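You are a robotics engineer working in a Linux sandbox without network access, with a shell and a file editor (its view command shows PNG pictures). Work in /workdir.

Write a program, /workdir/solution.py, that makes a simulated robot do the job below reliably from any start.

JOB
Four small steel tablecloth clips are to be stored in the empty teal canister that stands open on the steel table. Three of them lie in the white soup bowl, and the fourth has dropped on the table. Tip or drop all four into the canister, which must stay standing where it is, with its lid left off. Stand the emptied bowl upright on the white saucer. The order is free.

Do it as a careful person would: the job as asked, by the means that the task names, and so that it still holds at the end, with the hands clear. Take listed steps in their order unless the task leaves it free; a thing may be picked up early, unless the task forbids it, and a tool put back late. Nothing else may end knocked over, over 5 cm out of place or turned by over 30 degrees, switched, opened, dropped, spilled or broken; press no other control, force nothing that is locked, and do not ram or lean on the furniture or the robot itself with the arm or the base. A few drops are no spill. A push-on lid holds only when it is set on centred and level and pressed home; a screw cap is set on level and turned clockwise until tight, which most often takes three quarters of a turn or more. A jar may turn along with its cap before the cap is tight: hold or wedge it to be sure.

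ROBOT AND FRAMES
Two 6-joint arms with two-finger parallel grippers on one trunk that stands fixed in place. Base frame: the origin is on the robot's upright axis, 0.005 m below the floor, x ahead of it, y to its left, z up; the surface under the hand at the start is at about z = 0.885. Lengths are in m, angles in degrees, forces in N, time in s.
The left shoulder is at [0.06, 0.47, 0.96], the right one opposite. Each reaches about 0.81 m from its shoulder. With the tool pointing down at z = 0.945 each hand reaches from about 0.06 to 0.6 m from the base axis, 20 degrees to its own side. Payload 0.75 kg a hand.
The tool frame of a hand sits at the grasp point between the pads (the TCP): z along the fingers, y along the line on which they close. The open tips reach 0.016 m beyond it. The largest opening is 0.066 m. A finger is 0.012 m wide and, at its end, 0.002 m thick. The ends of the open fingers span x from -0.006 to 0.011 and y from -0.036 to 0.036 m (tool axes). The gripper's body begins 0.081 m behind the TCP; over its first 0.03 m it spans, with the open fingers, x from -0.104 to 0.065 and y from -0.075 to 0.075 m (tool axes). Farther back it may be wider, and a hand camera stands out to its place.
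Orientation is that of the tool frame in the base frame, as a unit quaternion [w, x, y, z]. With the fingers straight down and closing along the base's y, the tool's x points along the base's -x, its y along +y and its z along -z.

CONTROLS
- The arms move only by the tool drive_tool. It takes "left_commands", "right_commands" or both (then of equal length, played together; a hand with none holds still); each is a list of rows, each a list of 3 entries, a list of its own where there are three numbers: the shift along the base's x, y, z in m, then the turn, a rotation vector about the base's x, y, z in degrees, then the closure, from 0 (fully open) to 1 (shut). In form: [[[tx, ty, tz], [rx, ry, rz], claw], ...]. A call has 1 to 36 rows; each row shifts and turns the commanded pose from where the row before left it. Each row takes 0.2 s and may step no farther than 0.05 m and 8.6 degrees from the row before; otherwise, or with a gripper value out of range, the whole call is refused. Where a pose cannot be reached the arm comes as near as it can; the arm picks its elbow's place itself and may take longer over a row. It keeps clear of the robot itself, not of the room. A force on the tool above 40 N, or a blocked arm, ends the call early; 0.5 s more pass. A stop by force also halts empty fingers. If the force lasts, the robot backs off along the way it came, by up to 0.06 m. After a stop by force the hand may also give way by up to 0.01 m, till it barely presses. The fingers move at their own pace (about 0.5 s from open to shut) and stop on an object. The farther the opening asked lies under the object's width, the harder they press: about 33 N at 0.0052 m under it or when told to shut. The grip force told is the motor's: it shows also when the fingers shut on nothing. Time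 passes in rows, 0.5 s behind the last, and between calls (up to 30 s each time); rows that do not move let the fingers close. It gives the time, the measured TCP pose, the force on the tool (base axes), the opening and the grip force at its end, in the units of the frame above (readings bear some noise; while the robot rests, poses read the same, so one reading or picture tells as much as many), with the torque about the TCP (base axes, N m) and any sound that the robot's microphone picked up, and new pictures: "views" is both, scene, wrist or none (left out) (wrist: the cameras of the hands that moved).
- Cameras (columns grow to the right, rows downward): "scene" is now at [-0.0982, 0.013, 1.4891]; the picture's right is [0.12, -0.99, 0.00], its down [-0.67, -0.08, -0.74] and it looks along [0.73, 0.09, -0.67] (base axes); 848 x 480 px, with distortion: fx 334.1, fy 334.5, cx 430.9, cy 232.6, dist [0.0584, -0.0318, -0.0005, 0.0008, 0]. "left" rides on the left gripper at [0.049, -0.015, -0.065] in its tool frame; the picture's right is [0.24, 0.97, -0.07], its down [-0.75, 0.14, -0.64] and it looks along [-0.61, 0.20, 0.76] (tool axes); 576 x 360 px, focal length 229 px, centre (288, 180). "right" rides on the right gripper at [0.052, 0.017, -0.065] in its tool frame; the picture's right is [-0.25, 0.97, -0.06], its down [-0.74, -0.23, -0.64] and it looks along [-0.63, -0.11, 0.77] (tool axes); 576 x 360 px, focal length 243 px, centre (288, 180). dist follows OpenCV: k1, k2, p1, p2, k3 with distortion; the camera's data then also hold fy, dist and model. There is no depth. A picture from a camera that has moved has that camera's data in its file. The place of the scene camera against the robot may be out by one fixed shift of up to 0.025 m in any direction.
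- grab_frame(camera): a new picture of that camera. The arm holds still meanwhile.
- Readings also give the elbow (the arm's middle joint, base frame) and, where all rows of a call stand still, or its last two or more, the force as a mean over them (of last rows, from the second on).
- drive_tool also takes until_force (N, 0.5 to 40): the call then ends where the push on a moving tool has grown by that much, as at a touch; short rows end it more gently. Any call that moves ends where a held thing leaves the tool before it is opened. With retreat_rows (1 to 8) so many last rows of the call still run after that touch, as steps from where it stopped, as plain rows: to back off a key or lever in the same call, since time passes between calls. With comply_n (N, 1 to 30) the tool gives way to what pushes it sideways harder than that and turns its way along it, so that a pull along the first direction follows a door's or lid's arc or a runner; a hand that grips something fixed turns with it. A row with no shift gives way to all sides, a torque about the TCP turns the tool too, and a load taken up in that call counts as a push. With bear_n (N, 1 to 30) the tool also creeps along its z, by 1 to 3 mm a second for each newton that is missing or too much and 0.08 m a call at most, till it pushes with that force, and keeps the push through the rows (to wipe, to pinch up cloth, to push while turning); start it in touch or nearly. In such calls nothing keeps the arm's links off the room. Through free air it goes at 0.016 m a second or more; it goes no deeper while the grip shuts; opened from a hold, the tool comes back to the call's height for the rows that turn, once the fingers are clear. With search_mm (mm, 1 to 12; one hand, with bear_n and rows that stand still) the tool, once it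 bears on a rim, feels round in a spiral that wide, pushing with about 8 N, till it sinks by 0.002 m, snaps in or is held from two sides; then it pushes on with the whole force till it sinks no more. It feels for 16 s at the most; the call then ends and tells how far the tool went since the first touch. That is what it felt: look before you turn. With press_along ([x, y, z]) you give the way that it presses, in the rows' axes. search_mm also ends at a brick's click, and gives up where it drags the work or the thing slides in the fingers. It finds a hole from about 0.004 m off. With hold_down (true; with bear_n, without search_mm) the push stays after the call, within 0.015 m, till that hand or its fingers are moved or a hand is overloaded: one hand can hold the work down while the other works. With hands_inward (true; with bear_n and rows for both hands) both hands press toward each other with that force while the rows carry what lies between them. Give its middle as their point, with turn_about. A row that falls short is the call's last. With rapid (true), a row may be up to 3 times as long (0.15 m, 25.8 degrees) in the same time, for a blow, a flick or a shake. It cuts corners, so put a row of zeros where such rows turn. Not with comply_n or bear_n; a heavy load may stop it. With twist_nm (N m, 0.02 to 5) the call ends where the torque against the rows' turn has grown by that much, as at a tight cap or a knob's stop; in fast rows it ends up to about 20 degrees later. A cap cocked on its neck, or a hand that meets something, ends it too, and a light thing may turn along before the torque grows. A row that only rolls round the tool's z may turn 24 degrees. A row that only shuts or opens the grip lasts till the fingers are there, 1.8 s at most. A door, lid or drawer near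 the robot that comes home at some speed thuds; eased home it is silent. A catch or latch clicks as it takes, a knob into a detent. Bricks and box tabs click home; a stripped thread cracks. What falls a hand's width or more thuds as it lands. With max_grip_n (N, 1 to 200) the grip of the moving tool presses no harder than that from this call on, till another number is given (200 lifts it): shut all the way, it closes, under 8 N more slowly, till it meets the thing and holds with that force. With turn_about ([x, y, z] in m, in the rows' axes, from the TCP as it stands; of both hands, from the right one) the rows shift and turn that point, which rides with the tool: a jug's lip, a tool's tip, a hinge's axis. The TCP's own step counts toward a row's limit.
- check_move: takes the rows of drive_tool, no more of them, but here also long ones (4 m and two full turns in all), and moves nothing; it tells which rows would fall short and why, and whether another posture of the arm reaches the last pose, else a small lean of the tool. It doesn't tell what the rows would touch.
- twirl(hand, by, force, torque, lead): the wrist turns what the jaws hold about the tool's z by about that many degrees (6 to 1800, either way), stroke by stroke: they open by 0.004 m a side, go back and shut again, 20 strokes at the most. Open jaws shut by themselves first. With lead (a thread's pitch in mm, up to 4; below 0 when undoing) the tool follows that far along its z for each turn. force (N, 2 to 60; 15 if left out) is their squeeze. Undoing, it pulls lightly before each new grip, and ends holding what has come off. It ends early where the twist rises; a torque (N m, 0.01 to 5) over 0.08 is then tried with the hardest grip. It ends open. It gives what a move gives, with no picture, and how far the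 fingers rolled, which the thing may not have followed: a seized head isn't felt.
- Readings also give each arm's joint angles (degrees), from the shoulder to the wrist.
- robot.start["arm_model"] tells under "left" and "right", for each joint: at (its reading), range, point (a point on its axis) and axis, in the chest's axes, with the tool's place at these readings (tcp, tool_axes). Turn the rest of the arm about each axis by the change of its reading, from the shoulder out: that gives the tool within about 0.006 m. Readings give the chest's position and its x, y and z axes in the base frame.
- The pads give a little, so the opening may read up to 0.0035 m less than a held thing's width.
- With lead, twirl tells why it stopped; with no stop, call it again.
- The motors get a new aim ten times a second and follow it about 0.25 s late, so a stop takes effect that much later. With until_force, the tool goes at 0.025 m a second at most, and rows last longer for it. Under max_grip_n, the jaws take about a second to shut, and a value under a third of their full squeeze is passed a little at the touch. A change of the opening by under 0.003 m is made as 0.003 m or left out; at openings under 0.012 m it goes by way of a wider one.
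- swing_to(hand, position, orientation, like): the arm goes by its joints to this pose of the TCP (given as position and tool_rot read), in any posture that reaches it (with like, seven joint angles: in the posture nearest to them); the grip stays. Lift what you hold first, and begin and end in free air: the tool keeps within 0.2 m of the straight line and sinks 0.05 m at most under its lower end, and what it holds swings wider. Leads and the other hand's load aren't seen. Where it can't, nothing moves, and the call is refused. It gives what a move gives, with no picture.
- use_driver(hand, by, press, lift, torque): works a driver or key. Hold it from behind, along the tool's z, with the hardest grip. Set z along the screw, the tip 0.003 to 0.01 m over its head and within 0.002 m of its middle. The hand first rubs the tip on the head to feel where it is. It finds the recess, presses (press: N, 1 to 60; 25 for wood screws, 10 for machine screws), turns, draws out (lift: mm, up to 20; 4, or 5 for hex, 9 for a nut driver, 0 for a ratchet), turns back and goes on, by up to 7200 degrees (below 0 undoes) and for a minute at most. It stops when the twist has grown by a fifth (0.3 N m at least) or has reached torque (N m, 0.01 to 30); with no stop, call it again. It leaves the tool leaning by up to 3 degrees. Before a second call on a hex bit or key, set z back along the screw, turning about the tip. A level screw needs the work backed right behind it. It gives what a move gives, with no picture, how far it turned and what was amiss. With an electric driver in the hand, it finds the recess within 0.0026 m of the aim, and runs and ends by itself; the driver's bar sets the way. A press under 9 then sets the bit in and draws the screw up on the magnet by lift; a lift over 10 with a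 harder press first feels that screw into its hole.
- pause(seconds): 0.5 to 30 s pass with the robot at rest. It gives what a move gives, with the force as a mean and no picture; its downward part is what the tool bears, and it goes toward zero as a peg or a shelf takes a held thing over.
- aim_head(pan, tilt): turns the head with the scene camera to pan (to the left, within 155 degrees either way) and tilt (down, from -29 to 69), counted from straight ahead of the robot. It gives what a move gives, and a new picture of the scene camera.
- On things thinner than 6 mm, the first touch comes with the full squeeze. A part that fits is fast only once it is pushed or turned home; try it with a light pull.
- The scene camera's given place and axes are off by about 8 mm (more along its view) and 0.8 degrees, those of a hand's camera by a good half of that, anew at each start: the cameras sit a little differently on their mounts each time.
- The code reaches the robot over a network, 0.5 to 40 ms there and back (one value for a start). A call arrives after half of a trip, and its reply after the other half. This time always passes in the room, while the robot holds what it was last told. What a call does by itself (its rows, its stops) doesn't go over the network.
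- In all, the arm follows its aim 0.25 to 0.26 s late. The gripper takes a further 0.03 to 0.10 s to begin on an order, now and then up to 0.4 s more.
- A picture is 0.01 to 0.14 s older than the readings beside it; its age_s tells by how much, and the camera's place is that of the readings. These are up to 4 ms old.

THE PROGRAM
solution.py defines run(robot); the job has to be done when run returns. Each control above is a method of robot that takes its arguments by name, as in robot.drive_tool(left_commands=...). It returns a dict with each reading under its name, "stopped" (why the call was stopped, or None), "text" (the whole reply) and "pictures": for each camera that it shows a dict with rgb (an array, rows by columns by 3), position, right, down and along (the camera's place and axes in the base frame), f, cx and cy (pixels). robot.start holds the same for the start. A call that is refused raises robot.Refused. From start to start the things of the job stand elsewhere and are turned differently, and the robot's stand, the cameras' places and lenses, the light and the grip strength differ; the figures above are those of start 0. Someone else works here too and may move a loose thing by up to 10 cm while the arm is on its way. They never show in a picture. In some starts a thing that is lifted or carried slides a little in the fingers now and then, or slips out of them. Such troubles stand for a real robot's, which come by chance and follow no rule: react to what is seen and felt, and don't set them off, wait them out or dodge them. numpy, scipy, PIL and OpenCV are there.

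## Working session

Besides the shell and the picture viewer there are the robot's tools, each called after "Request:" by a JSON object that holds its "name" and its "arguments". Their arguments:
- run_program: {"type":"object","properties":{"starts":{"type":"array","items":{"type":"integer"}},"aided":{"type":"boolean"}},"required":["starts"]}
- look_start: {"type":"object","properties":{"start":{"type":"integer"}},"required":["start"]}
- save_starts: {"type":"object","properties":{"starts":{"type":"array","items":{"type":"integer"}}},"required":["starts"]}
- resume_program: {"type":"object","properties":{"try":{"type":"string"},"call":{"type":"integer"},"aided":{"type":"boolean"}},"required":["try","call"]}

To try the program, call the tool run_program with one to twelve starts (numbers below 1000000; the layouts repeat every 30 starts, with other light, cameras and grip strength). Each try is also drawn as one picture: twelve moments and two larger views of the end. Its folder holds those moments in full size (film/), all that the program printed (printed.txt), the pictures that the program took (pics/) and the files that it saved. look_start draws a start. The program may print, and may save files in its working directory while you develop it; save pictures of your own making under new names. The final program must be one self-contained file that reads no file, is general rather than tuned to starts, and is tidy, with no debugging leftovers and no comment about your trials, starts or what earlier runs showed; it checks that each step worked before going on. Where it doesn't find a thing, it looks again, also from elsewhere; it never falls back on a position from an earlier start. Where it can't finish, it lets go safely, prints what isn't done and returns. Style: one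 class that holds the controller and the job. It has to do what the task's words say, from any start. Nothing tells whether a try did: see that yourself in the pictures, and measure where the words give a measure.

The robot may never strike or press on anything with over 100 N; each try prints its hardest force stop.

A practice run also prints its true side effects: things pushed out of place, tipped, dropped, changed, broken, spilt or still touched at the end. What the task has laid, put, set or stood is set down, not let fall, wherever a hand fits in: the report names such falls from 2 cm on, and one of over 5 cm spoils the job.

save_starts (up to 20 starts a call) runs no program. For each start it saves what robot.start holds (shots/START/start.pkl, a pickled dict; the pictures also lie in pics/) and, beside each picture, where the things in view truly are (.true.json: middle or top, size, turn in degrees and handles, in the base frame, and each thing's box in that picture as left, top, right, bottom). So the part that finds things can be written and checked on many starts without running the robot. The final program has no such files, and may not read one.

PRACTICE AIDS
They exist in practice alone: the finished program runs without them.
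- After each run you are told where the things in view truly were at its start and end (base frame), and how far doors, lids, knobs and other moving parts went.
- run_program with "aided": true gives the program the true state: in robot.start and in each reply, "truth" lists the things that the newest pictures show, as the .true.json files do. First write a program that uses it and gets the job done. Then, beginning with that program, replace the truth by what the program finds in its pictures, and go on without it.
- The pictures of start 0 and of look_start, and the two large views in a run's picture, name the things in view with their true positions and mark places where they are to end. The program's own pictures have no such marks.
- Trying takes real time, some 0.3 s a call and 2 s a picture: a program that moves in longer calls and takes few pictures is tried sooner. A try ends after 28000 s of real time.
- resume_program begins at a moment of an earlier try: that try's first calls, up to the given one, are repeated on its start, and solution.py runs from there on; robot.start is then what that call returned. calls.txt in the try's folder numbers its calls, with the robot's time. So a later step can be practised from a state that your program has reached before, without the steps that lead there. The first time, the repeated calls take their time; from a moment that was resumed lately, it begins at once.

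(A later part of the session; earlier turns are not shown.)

```bash
cd /workdir && ls && python3 rep.py 019 2>&1 | head -150
```

```text
D.npy
__pycache__
build.sh
cal.pkl
cal2.pkl
cal3.pkl
can.py
dev.py
ed.py
exp1.py
fit0.py
fit1.py
fit2.py
fit3.py
gaps.py
hold.py
kin.py
lag.pkl
lag.py
lag2.py
lag3.py
lag4.py
lag5.py
mont.py
off.py
own.py
pics
plan0.py
rep.py
res.py
rp.py
runs
shots
snip1.txt
solution.py
src
start0
t1.py
t10.py
t11.py
t12.py
t13.py
t14.py
t15.py
t16.py
t17.py
t18.py
t19.py
t2.py
t20.py
t21.py
t3.py
t4.py
t5.py
t6.py
t7.py
t8.py
t9.py
tab.py
v
019_start69 t 293 Fmax 30 cal ['scene:0.9615,left:0.9542,right:0.9512'] conf .42 | hold 9 3 8 7 6 | thuds pour pour
019_start72 t 329 Fmax 34 cal ['scene:0.9731,left:0.9548,right:0.9852'] conf .44 .15 | hold 43 19 1 4 9 5 | thuds pour pour
     [55]   X drive RuntimeError('the bowl slipped out of the fingers')
019_start78 t 268 Fmax 33 cal ['scene:0.9738,left:0.9589,right:0.9672'] conf .45 | hold 12 1 6 6 1 | thuds pour drop_clip
019_start81 t 287 Fmax 31 cal ['scene:0.9744,left:0.9723,right:0.9697'] conf .52 - | hold 5 1 2 9 2 | thuds pour pour drop_clip
019_start84 t 375 Fmax 34 cal ['scene:0.9829,left:0.9627,right:0.9627'] conf .47 .24 - | hold 34 1 5 0 2 4 4 | thuds pour
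     [46]   X take_bowl RuntimeError('something has been moved')
019_start85 t 287 Fmax 31 cal ['scene:0.9909,left:0.8365,right:0.9561'] conf .39 .15 | hold 6 1 6 5 12 | thuds pour drop_clip
019_start86 t 379 Fmax 32 cal ['scene:0.9550,left:0.9692,right:0.9287'] conf .48 .15 | hold 7 2 24 23 3 10 1 4 4 5 7 1 | thuds pour
     [66]   X pour RuntimeError('the bowl has slid or the canister has been moved')
019_start87 t 296 Fmax 32 cal ['scene:0.9641,left:0.9538,right:0.9226'] conf .58 .18 | hold 7 1 11 7 4 | thuds pour
019_start89 t 386 Fmax 26 cal ['scene:0.9864,left:0.9620,right:0.9709'] conf .43 .19 - - | hold 13 3 5 8 3 12 13 1 | thuds pour drop_clip
019_start90 t 284 Fmax 32 cal ['scene:0.9786,left:0.9572,right:0.9581'] conf .51 - | hold 7 0 9 5 2 | thuds pour
019_start91 t 389 Fmax 34 cal ['scene:0.9909,left:0.9788,right:0.9460'] conf .48 .52 .22 | hold 7 3 16 16 1 | thuds pour
019_start92 t 357 Fmax 33 cal ['scene:0.9650,left:0.9766,right:0.9416'] conf .48 .48 | hold 4 3 5 5 4 | thuds pour
```

```bash
cd /workdir && python3 can.py 019 78 84 87 90 91; cat can.py; cat rep.py; wc src/*
```

```text
from rp import *
import re
ims=[]
for r in sorted(glob.glob(f'runs/{sys.argv[1]}*/log.pkl'),key=lambda s:int(re.search(r'start(\d+)',s).group(1))):
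    r=r.split('/')[1]
    if sys.argv[2:] and r[9:] not in sys.argv[2:]: continue
    log=logof(r);i=frames(log,1,len(log)-1)[-2];j=at(log,i);v=vw(j,log,i)
    im,pr=crop(j,v,j.places['canister']+.1*UP,.075,280);im=np.uint8(255*(im/255)**.6);cv2.putText(im,r,(2,12),0,.45,(0,0,255));ims.append(im)
ims+=[ims[0]*0]*(-len(ims)%4)
cv2.imwrite('v/a.png',np.vstack([np.hstack(ims[k:k+4]) for k in range(0,len(ims),4)]))
from rp import *
import re,os
def truths(log):
    for i,e in enumerate(log):
        if e.get('truth') and e.get('pictures'):
            yield i,[dict(x,centre=np.array(x['centre'])) for x in e['truth'] if 'size' in x]
def report(r):
    log=logof(r);tr=open(f'runs/{r}/trace.txt').read().split('\n');out=[]
    last={};seen=[]
    for i,t in truths(log):
        st=log[i].get('state',{});held=st.get('held')
        T={x['name'].split()[-1]:x for x in t}
        for n in PROFILE:
            if n in T:
                if n=='bowl' and held and held.name=='bowl': last.pop(n,0);continue
                if n in last and (span(T[n]['centre']-last[n][1])>.004 or T[n]['tilt']>3): out.append(f"MOVE {n} [{last[n][0]}-{i}] {np.round(T[n]['centre']-last[n][1],3)} tilt {T[n]['tilt']} {log[i]['stack'][3:5]}")
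                last[n]=(i,T[n]['centre'])
        for x in t:
            if 'clip' in x['name'] and all(span(x['centre']-(T[n]['centre'] if n in T else last.get(n,(0,np.zeros(3)))[1]))>.055 for n in('bowl','canister')) and x['centre'][2]<.93 and not any(span(x['centre']-p)<.006 for p in seen):
                if seen: out.append(f"CLIP at [{i}] {x['centre']} tilt {x['tilt']} {log[i].get('stack',[])[3:5]}")
                seen.append(x['centre'])
    F=[int(m.group(1)) for l in tr if (m:=re.search(r' F (\d+)$',l))]
    conf=[];
    for k,l in enumerate(tr):
        if '> confirm_clip' in l:
            m=[re.search(r'score=([\d.]+)',x).group(1)[1:4] for x in tr[k+1:k+4] if '  clip <' in x];conf.append(m[0] if m else '-')
    th=[log[int(l[1:l.index(']')])]['stack'] for l in tr if 'thud' in l];th=[s[3] if len(s)>3 else s[-1] for s in th]
    print(r,'t',int(log[-1].get('t',0)),'Fmax',max(F),'cal',re.findall(r'calibrate \{(.*?)\}','\n'.join(tr))[-1:],'conf',*conf,'| hold',*[int(float(x)*1000) for x in re.findall(r'check_hold ([\d.]+)','\n'.join(tr))],'| thuds',*th)
    for l in out: print('    ',l)
    prev=None
    for l in tr:
        if '  X ' in l and l[:l.index(']')]!=prev: print('    ',l[:170]);prev=l[:l.index(']')]
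if __name__=='__main__':
    for a in sys.argv[1:]:
        for r in sorted(glob.glob(f'runs/{a}*/log.pkl'),key=lambda s:int(re.search(r'start(\d+)',s).group(1))): report(r.split('/')[1])
  283  1759 12871 src/a_head.py
  174  1114  9618 src/b_motion.py
  272  1883 16048 src/c_vision.py
  103   824  7035 src/d_clips.py
  197  1243 11123 src/e_looking.py
  409  2219 20537 src/f_job.py
   55   381  3270 src/z_dev.py
 1493  9423 80502 total
```

View /workdir/v/a.png

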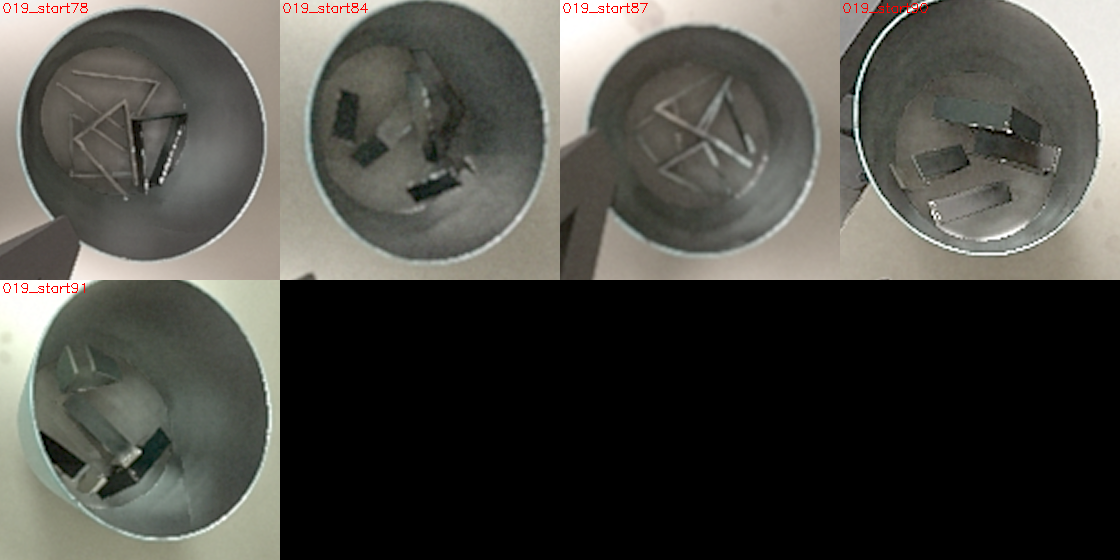

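```bash
cd /workdir && cat src/a_head.py src/b_motion.py
```

```text
"""Store four tablecloth clips in the canister and stand the emptied bowl on the saucer.

The arms first view the canister, the bowl and the saucer from several postures. The
outlines in those pictures give the things' places, the table's height and the errors of
the joints and cameras. The bowl is then taken by its wall, tipped over the canister and
stood on the saucer; loose clips are pinched by one strip and dropped in.

Lengths are in m and angles in degrees. Joints are counted as on the right arm.
"""
from types import SimpleNamespace

import cv2
import numpy as np
from scipy.spatial.distance import cdist
from scipy.spatial.transform import Rotation

UP = np.array([0.0, 0.0, 1.0])

# The arms.
SHOULDER = {"left": np.array([0.06, 0.47, 0.96]), "right": np.array([0.06, -0.47, 0.96])}
OTHER = {"left": "right", "right": "left"}
SENSE = {"left": np.array([-1, 1, 1, -1, 1, -1]), "right": np.ones(6)}
UPPER_ARM, FOREARM, HAND = np.array([0.05955, 0.0, 0.3]), 0.3, 0.1997
JOINT_LOW = np.array([-175, -104, 2, -175, -105, -175.0])
JOINT_HIGH = np.array([175, 70, 178, 175, 126, 175.0])
REST = np.array([0, -17, 80, 0, 112, 0.0])
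OPEN = 0.066
FINGERTIP, HAND_WEIGHT = np.array([0.004, 0, 0.015]), np.array([0, 0, -0.11])
# A joint sags by some degrees per metre of a weight's lever, and trails its command by
# friction, which grows with a share of that sag.
ARM_SAG = np.array([0, 2.8, 1.2, 3.7, 1.8, 0])
LOAD_SAG = np.array([0, 1.0, 0.6, 3.5, 2.7, 12.0])
FRICTION_LAG = np.array([0.15, 0.33, 0.32, 0.1, 0.17, 0.14])
FRICTION_SHARE = np.array([0, 0.52, 0.12, 0.25, 0, 0])
# The arm may not rise with the bowl beyond this sag of the shoulder or with a straighter elbow.
SAG_LIMIT, ELBOW_LIMIT = 2.38, 38
REACH = 0.72
# The hand as balls (x, y, z, radius in tool axes); a finger's y counts from its pad.
FINGER_BALLS = np.array([[0.004, 0.003, 0.008, 0.007], [0.005, 0.005, -0.012, 0.013],
                         [0.007, 0.009, -0.038, 0.020], [0.007, 0.012, -0.062, 0.022]])
BODY_BALLS = np.array([[0, 0.056, -0.086, 0.027], [0, -0.056, -0.086, 0.027],
                       [0, 0.02, -0.09, 0.036], [0, -0.02, -0.09, 0.036],
                       [0, 0, -0.125, 0.036], [-0.01, 0, -0.16, 0.04],
                       [-0.082, 0, -0.105, 0.034], [-0.045, 0, -0.12, 0.025]])

# The room: height of low things on the table, corner (x, z) of the wall shelf, the robot's mast.
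CLUTTER, SHELF = 0.028, (0.58, 1.38)
TRUNK, TRUNK_RADIUS = np.array([-0.15, 0, 0]), 0.14

# The round things: profile (radius, height), and the arcs of their outlines as (radius,
# height, picture feature, its sign inward, part: near arc, far arc or upright sides).
PROFILE = {"canister": np.array([[0.053, 0], [0.053, 0.135]]),
           "bowl": np.array([[0.038, 0], [0.052, 0.013], [0.062, 0.057]]),
           "saucer": np.array([[0.045, 0], [0.072, 0.016]])}
OUTLINE = {"canister": [(0.0514, 0.1336, "dark", 1, "far"), (0.0509, 0.1337, "teal", -1, "near"),
                        (0.0521, 0.0013, "teal", 1, "near"), (0.0523, 0.135, "teal", 1, "sides")],
           "bowl": [(0.0618, 0.0553, "white", 1, "far"), (0.0617, 0.054, "white", 1, "near"),
                    (0.0516, 0.0128, "white", 1, "near")],
           "saucer": [(0.0715, 0.0149, "white", 1, "far"), (0.0717, 0.0138, "white", 1, "near")]}
RADIUS = {name: profile[-1, 0] for name, profile in PROFILE.items()}
HEIGHT = {name: profile[-1, 1] for name, profile in PROFILE.items()}
SAUCER_WELL = 0.009
BOWL_FLARE = 12.0
NOMINAL_TABLE = 0.885

# Holding and tipping the bowl. Its lip stays short of the canister's middle, and at each angle
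# so high over the rim that the bowl's belly clears it. It comes in from the shoulder's side.
GRIP_POINT, GRIP_FLARE, WALL_OPENING = np.array([0.056, 0, 0.044]), 17.0, 0.03
# With less of the wall between the fingers the bowl is taken afresh; with less gap a thing is gone.
LEAST_BITE = 0.017
LEAST_GAP = {"bowl": 0.001, "clip": 0.00025}
POUR_END = 135
LIP_BACK = ([70, 100, 115, 135], [0.035, 0.039, 0.039, 0.03])
LIP_RISE = ([0, 15, 30, 45, 60, 75, 90, 115, 135], [0.08, 0.068, 0.05, 0.03, 0.017, 0.01, 0.007, 0.007, 0.016])
LIP_APPROACH = ([0, 45], [0.06, 0])

# A clip is a band bent to an open triangle; its corners count from the inscribed circle's middle.
CLIP_CORNERS = np.array([[0.0355, -0.0138, 0], [-0.0138, -0.0138, 0], [-0.0138, 0.0251, 0], [0.0313, -0.0034, 0]])
CLIP_OUTWARD = np.array([270.0, 180.0, 57.7])
CLIP_INRADIUS, CLIP_WIDTH = 0.0138, 0.013
CLIP_PINCHES = np.array([[0.002, -0.0138, 0], [-0.0138, 0.001, 0], [0.0082, 0.0112, 0]])
CLIP_OPENING = 0.022
# How well a clip's edges must show from afar and from close by; dark mm2 that mean one in the bowl.
CLIP_HINT, CLIP_SCORE, CLIP_AREA = 0.17, 0.3, 40
# The part of the table's plane that is searched for clips.
MAP_STEP = 0.0015
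MAP_CELLS = np.dstack([*np.mgrid[:480, :920] * MAP_STEP, np.zeros((480, 920))]) + [0.15, -0.69, 0]


def turn(axis, degrees):
    """Rotation matrices about x, y or z (axis 0, 1, 2)."""
    angle = np.radians(np.asarray(degrees, float))
    i, j = (axis + 1) % 3, (axis + 2) % 3
    matrix = np.zeros(angle.shape + (3, 3))
    matrix[..., axis, axis] = 1
    matrix[..., i, i] = matrix[..., j, j] = np.cos(angle)
    matrix[..., j, i] = np.sin(angle)
    matrix[..., i, j] = -np.sin(angle)
    return matrix


def twist(vector):
    """Rotation matrices from rotation vectors."""
    vector = np.asarray(vector, float)
    matrix = Rotation.from_rotvec(vector.reshape(-1, 3), degrees=True).as_matrix()
    return matrix.reshape(vector.shape + (3,))


def twist_between(start, end):
    return Rotation.from_matrix(end @ np.swapaxes(start, -1, -2)).as_rotvec(degrees=True)


def apply(matrix, vector):
    return (matrix @ np.asarray(vector, float)[..., None])[..., 0]


def heading(vector):
    return np.degrees(np.arctan2(vector[..., 1], vector[..., 0]))


def span(vector):
    """Length in the horizontal plane."""
    return np.hypot(vector[..., 0], vector[..., 1])


def ring(radius, height, count=24):
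    return turn(2, np.arange(count) * 360 / count) @ [radius, 0, height]


def grid(*axes):
    """Every combination of the given values, one to a row."""
    return np.stack(np.meshgrid(*axes, indexing="ij"), -1).reshape(-1, len(axes)).astype(float)


def chain(hand, joints):
    """Elbow, wrist, TCP and tool axes at these joint angles."""
    q = np.moveaxis(np.asarray(joints, float), -1, 0)
    axes = turn(2, q[0]) @ turn(1, q[1])
    elbow = SHOULDER[hand] + axes @ UPPER_ARM
    axes = axes @ turn(1, q[2])
    wrist = elbow + FOREARM * axes[..., 2]
    axes = axes @ turn(2, q[3]) @ turn(1, q[4]) @ turn(2, q[5])
    return elbow, wrist, wrist + HAND * axes[..., 2], axes


def forward(hand, joints):
    return chain(hand, joints)[2:]


def inverse(hand, tcp, axes):
    """Joint angles with the elbow up; the arm is straight where the pose is too far."""
    wrist = tcp - HAND * axes[..., 2] - SHOULDER[hand]
    far, upper = np.linalg.norm(wrist, axis=-1), np.linalg.norm(UPPER_ARM)

    def corner(side, opposite):
        cosine = (side ** 2 + far ** 2 - opposite ** 2) / (2 * side * far)
        return np.degrees(np.arccos(np.clip(cosine, -1, 1)))

    line = np.degrees(np.arctan2(span(wrist), wrist[..., 2]))
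    shoulder = line - corner(upper, FOREARM) - np.degrees(np.arctan2(UPPER_ARM[0], UPPER_ARM[2]))
    forearm = line + corner(FOREARM, upper)
    rest = np.swapaxes(turn(2, heading(wrist)) @ turn(1, forearm), -1, -2) @ axes
    bend = np.degrees(np.arccos(np.clip(rest[..., 2, 2], -1, 1)))
    roll = np.degrees(np.arctan2(rest[..., 2, 1], -rest[..., 2, 0]))
    return np.stack([heading(wrist), shoulder, forearm - shoulder, heading(rest[..., 2]), bend, roll], -1)


def freedom(joints):
    """Degrees left to a joint's end, a straight elbow or a straight wrist."""
    ends = np.minimum(joints - JOINT_LOW, JOINT_HIGH - joints).min(-1) - 4
    return np.minimum(ends, np.minimum(joints[..., 2] - 29, joints[..., 4] - 20))


def sag(hand, joints, load=None):
    """How far the joints give under the hand's weight, and the bowl's at a point in tool axes."""
    tcp, axes = forward(hand, joints[..., None, :] + np.vstack([np.eye(6), np.zeros(6)]))
    total = 0
    for softness, point in [(ARM_SAG, HAND_WEIGHT)] + [(LOAD_SAG, load)] * (load is not None):
        height = (tcp + axes @ point)[..., 2]
        total = total + softness * np.degrees(height[..., 6:] - height[..., :6])
    return total


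def upward(hand, point, inward):
    """A way up from a point that slants toward the shoulder, to stay within reach."""
    return UP - inward * turn(2, heading(point - SHOULDER[hand]))[:, 0]


def project(camera, points):
    """Pixels (column, row) of points in the base frame."""
    local = (points - camera.position) @ camera.axes
    depth = np.maximum(local[..., 2], 0.004)
    x, y = local[..., 0] / depth, local[..., 1] / depth
    lens = camera.lens
    if "dist" in lens:
        k1, k2, p1, p2, k3 = lens["dist"]
        r2 = np.minimum(x * x + y * y, 2.5)
        gain = 1 + r2 * (k1 + r2 * (k2 + r2 * k3))
        x, y = (x * gain + 2 * p1 * x * y + p2 * (r2 + 2 * x * x),
                y * gain + 2 * p2 * x * y + p1 * (r2 + 2 * y * y))
    return np.stack([lens["cx"] + lens["f"] * x, lens["cy"] + lens.get("fy", lens["f"]) * y], -1)


def sample(image, pixels):
    """Values of a float picture at a 2-D array of pixels; NaN outside it."""
    return cv2.remap(image, pixels.astype(np.float32), None, cv2.INTER_LINEAR,
                     borderMode=cv2.BORDER_CONSTANT, borderValue=np.nan)


def solve(misfits, values, spread):
    """Least squares that discount misfits over 1; each value is expected within its spread."""
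    for _ in range(12):
        now = misfits(values)
        slopes = np.array([misfits(values + step) - now for step in np.diag(1e-5 * spread)]) / 1e-5
        weighted = slopes / (1 + now ** 2)
        step = np.linalg.solve(weighted @ slopes.T + np.eye(len(values)), weighted @ now + values / spread)
        values = values - step * spread
        if np.abs(step @ slopes).max(initial=0) < 0.03:
            break
    return values


class ClipJob:
    """The controller and the job. A step that did not work raises RuntimeError."""

    def __init__(self, robot):
        self.robot = robot
        self.troubles = (RuntimeError, ValueError, robot.Refused)
        self.reading = robot.start
        # Per arm: joint offsets, then shift and turn of its camera; for the head: shift and turn.
        self.errors = {"left": np.zeros(12), "right": np.zeros(12), "scene": np.zeros(6)}
        self.hands = []
        self.table = NOMINAL_TABLE
        self.places = {}
        self.held = self.way_back = None
        self.opening = {hand: OPEN for hand in SHOULDER}
        self.trend = {hand: np.zeros(6) for hand in SHOULDER}
        self.leads = {hand: np.zeros(6) for hand in SHOULDER}
        self.thuds = 0
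        self.bowl_full, self.bowl_stood = None, False
        self.overview = None
        self.pours = self.dropped = self.handovers = 0
        self.no_clips = []
        self.rng = np.random.default_rng(0)
        self.mounts = {}
        for hand in SHOULDER:
            camera = self.camera(self.view(hand, robot.start))
            tcp, axes = forward(hand, self.joints(hand))
            self.mounts[hand] = SimpleNamespace(position=(camera.position - tcp) @ axes,
                                                axes=axes.T @ camera.axes, lens=camera.lens)

    # ---------------------------------------------------------------- the arms

    @staticmethod
    def read_joints(hand, reading):
        return np.delete(reading[hand + "_joint angles"], 2) * SENSE[hand]

    def joints(self, hand):
        """Where the joints truly are."""
        return self.read_joints(hand, self.reading) + self.errors[hand][:6]

    def tool(self, hand):
        return forward(hand, self.joints(hand))

    def holds(self, name):
        return self.held is not None and self.held.name == name

    def gap(self, hand):
        return self.reading[hand + "_finger_gap"]

    def balls(self, hand, joints, gap):
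        """Middles and radii of balls that fill the arm: fingers, camera, the rest."""
        elbow, wrist, tcp, axes = chain(hand, joints)
        finger = FINGER_BALLS + [0, gap / 2, 0, 0]
        lens = np.append(self.mounts[hand].position + self.errors[hand][6:9], 0.013)
        local = np.vstack([finger, finger * [1, -1, 1, 1], lens, BODY_BALLS])
        middles = [tcp[..., None, :] + local[:, :3] @ np.swapaxes(axes, -1, -2)]
        for end, other in ((wrist, elbow), (elbow, SHOULDER[hand])):
            shares = np.arange(8)[:, None] / 8
            middles.append(end[..., None, :] + shares * (other - end)[..., None, :])
        radii = np.r_[local[:, 3], [0.046] * 3, [0.03] * 5, [0.045] * 8]
        return np.concatenate(middles, -2), radii

    def clearance(self, hand, joints, gap, cargo=None, reaching=False):
        """Least distance of an arm and its cargo (points in tool axes) from everything else.
        While it is reaching, fingers and cargo may come down to the table and the bowl."""
        middles, radii = self.balls(hand, joints, gap)
        middles, radii = middles[..., :-4, :], radii[:-4]
        tips = np.arange(len(radii)) < 2 * len(FINGER_BALLS)
        if cargo is not None:
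            tcp, axes = forward(hand, joints)
            middles = np.concatenate([middles, tcp[..., None, :] + cargo @ np.swapaxes(axes, -1, -2)], -2)
            radii, tips = np.r_[radii, np.zeros(len(cargo))], np.r_[tips, np.ones(len(cargo), bool)]
        x, z = middles[..., 0], middles[..., 2]
        exempt = np.where(tips & reaching, np.inf, 0)
        room = np.minimum(z - self.table - CLUTTER + exempt, np.maximum(SHELF[0] - x, SHELF[1] - z))
        room = np.minimum(room, span(middles - TRUNK) - TRUNK_RADIUS)
        for name, foot in self.places.items():
            if name == "canister" or (name == "bowl" and not self.holds("bowl") and not (reaching and cargo is not None)):
                beside, above = span(middles - foot) - RADIUS[name], z - foot[2] - HEIGHT[name]
                distance = np.where((beside > 0) & (above > 0), np.hypot(beside, above), np.maximum(beside, above))
                room = np.minimum(room, distance + (exempt if name == "bowl" else 0))
        others, other_radii = self.balls(OTHER[hand], self.joints(OTHER[hand]), OPEN)
        between = (cdist(middles.reshape(-1, 3), others[::2]) - other_radii[::2] - 0.02).min(-1, initial=1)
        return (np.minimum(room, between.reshape(room.shape)) - radii).min(-1)

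    def ease(self, hand, paths, gap, cargo=None):
        """Rate paths of joint angles from 1 (room to spare) down to below 0 (not possible)."""
        rating = np.minimum(1, freedom(paths).min(-1) / 22)
        rating[np.abs(np.diff(paths, axis=-2)).max((-1, -2), initial=0) > 45] = -1
        possible = rating > 0
        room = self.clearance(hand, paths[possible], gap, cargo, reaching=True).min(-1, initial=1)
        rating[possible] = np.minimum(rating[possible], room / 0.022)
        return rating

    @staticmethod
    def strength(held, paths, rating, lifting=True):
        """Lower the ratings of paths on which the arm can hardly lift the bowl, or hardly carry it."""
        possible = rating > 0
        if held.name == "bowl":
            spare = SAG_LIMIT - sag(held.hand, paths[possible], held.middle)[..., 1].max(-1)
            bend = paths[possible][..., 2].min(-1) - ELBOW_LIMIT
            if not lifting:
                spare, bend = spare + 0.25, bend + 4
            rating[possible] = np.min([rating[possible], spare / 0.22, bend / 16], 0)
        return rating

    def lead(self, hand, joints):
        """By how much a command has to be ahead for the soft joints to come to these angles."""
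        give = sag(hand, joints, self.held.middle if self.holds("bowl") and self.held.hand == hand else None)
        return self.trend[hand] * (FRICTION_LAG + FRICTION_SHARE * np.abs(give)) - give

    def rows(self, hand, start, end):
        """Rows for drive_tool between two commands."""
        start, end = np.array([start, end]) - self.errors[hand][:6]
        tcp, axes = forward(hand, [start, end])
        count = 1 + int(max(np.linalg.norm(tcp[1] - tcp[0]) / 0.045, np.linalg.norm(twist_between(*axes)) / 8))
        tcp, axes = forward(hand, np.linspace(start, end, count + 1))
        closure = 1 - self.opening[hand] / OPEN
        return [[(tcp[k + 1] - tcp[k]).tolist(), twist_between(axes[k], axes[k + 1]).tolist(), closure]
                for k in range(count)]

    def drive(self, hand, path):
        """Pass through joint angles, one to a row; each call sets out from where the arm has
        truly got to."""
        path = list(path)
        while path:
            joints, rows = self.joints(hand), []
            while path and len(rows) < 28:
                before = joints + self.leads[hand]
                self.trend[hand] = np.clip(self.trend[hand] + (path[0] - joints) / 0.25, -1, 1)
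                joints = path.pop(0)
                self.leads[hand] = self.lead(hand, joints)
                rows += self.rows(hand, before, joints + self.leads[hand])
            self.send(hand, rows)

    def send(self, hand, rows):
        self.reading = self.robot.drive_tool(**{hand + "_commands": rows})
        self.thuds += self.reading["text"].count("thud")
        stopped, held = self.reading["stopped"], self.held
        if stopped:
            self.trend[hand], self.leads[hand] = np.array([0, 1, 1, 0, 0, 0.0]), np.zeros(6)
        if held and self.gap(held.hand) < LEAST_GAP[held.name]:
            self.forget_hold()
            raise RuntimeError(f"the {held.name} slipped out of the fingers")
        if stopped:
            raise RuntimeError(stopped)

    def forget_hold(self):
        """Note that the held thing is now on whatever lies below the hand."""
        if self.holds("bowl"):
            tcp, axes = self.tool(self.held.hand)
            self.note_place("bowl", tcp + axes @ self.held.foot)
            self.bowl_full = None
        self.held = None

    def grip(self, hand, opening):
        if abs(opening - self.opening[hand]) > 0.001:
            self.opening[hand] = opening
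            self.send(hand, self.rows(hand, REST, REST) * 3)

    def settle(self, hand, goal, tolerance=0.003):
        """Take up what the soft joints have left of a move."""
        for _ in range(4):
            if np.linalg.norm(forward(hand, goal)[0] - self.tool(hand)[0]) < tolerance:
                return
            self.drive(hand, [goal, goal])
        if np.linalg.norm(forward(hand, goal)[0] - self.tool(hand)[0]) > tolerance + 0.008:
            raise RuntimeError(f"the {hand} hand does not get to its place")

    def glide(self, hand, goal, step):
        """Move the tool straight to a posture nearby, by step metres a row."""
        (start, start_axes), (end, end_axes) = self.tool(hand), forward(hand, goal)
        shares = np.linspace(0, 1, 3 + int(np.linalg.norm(end - start) / step))[1:, None]
        axes = twist(shares * twist_between(start_axes, end_axes)) @ start_axes
        self.drive(hand, inverse(hand, start + shares * (end - start), axes))

    def route(self, hand, goal, pace):
        """A curve to a posture that keeps clear of everything and a held bowl upright."""
        start = self.joints(hand)
        if np.abs(goal - start).max() < 2:
            return []
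        held = self.held if self.held and self.held.hand == hand else None
        bends = self.rng.normal(size=(160, 1, 6)) * np.linspace(0, 1, 160)[:, None, None] * [15, 22, 22, 15, 22, 15]

        def curves(bend, shares):
            return start + np.outer(shares, goal - start) + (4 * shares * (1 - shares))[:, None] * bend

        share = np.linspace(0, 1, 25)
        paths = curves(bends, share)
        room = self.clearance(hand, paths, self.gap(hand), held and held.skin)
        wanted = np.minimum(0.045, np.minimum(room[0, 0] + 0.1 * share, room[0, -1] + 0.1 * share[::-1]))
        lack = (wanted - room).max(1)
        cost = lack + 1e-4 * np.linalg.norm(bends[:, 0], axis=1)
        cost[freedom(paths).min(1) < min(0, freedom(start), freedom(goal)) - 1] = np.inf
        if held and held.name == "bowl":
            upright = (forward(hand, paths)[1] @ held.axes)[..., 2, 2]
            cost += 0.1 * (upright[0, [0, -1]].min() - upright.min(1))
        best = cost.argmin()
        if lack[best] > 0.006 and room[best].min() < min(0.012, room[0, 0] - 0.006):
            raise RuntimeError(f"there is no clear way for the {hand} arm")
        tcp, axes = forward(hand, paths[best])
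        rows = np.max([np.linalg.norm(np.diff(tcp, axis=0), axis=1) / 0.038,
                       np.linalg.norm(twist_between(axes[:-1], axes[1:]), axis=1) / 7.4,
                       np.abs(np.diff(paths[best], axis=0)).max(1) / 9], 0)
        rows *= np.interp(paths[best, :-1, 2], [35, 55], [2, 1]) * (1.6 if held else 1)
        rows = np.r_[0, np.cumsum(rows / pace)]
        shares = np.interp(np.linspace(0, rows[-1], 3 + int(rows[-1])), rows, share)
        return curves(bends[best], np.r_[shares[1:], 1, 1])

    def travel(self, hand, goal):
        """Go to a posture. A stretched arm's own friction can stop it; it then goes more slowly."""
        held = self.held
        for pace in (1, 0.5, 0.3):
            try:
                return self.drive(hand, self.route(hand, goal, pace))
            except RuntimeError:
                if pace < 0.5 or self.held is not held or self.joints(hand)[2] > 55:
                    raise

    def lift(self, hand, height):
        """Raise the tool as far toward this height over the table as the arm allows."""
        tcp, axes = self.tool(hand)
        rises = np.arange(0.01, self.table + height - tcp[2], 0.01)
        options = []
        for inward in (0, 0.3, 0.6):
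            path = inverse(hand, tcp + rises[:, None] * upward(hand, tcp, inward), axes)
            room = self.clearance(hand, np.vstack([self.joints(hand), path]), self.gap(hand), reaching=True)
            fine = (freedom(path) > -5) & (room[1:] > min(0.01, room[0] - 0.002))
            options.append(path[np.cumprod(fine) > 0])
        self.drive(hand, max(options, key=len))

    def park(self):
        for hand in sorted(SHOULDER, key=lambda hand: span(self.tool(hand)[0] - SHOULDER[hand])):
            self.travel(hand, REST)
            self.grip(hand, OPEN)
```

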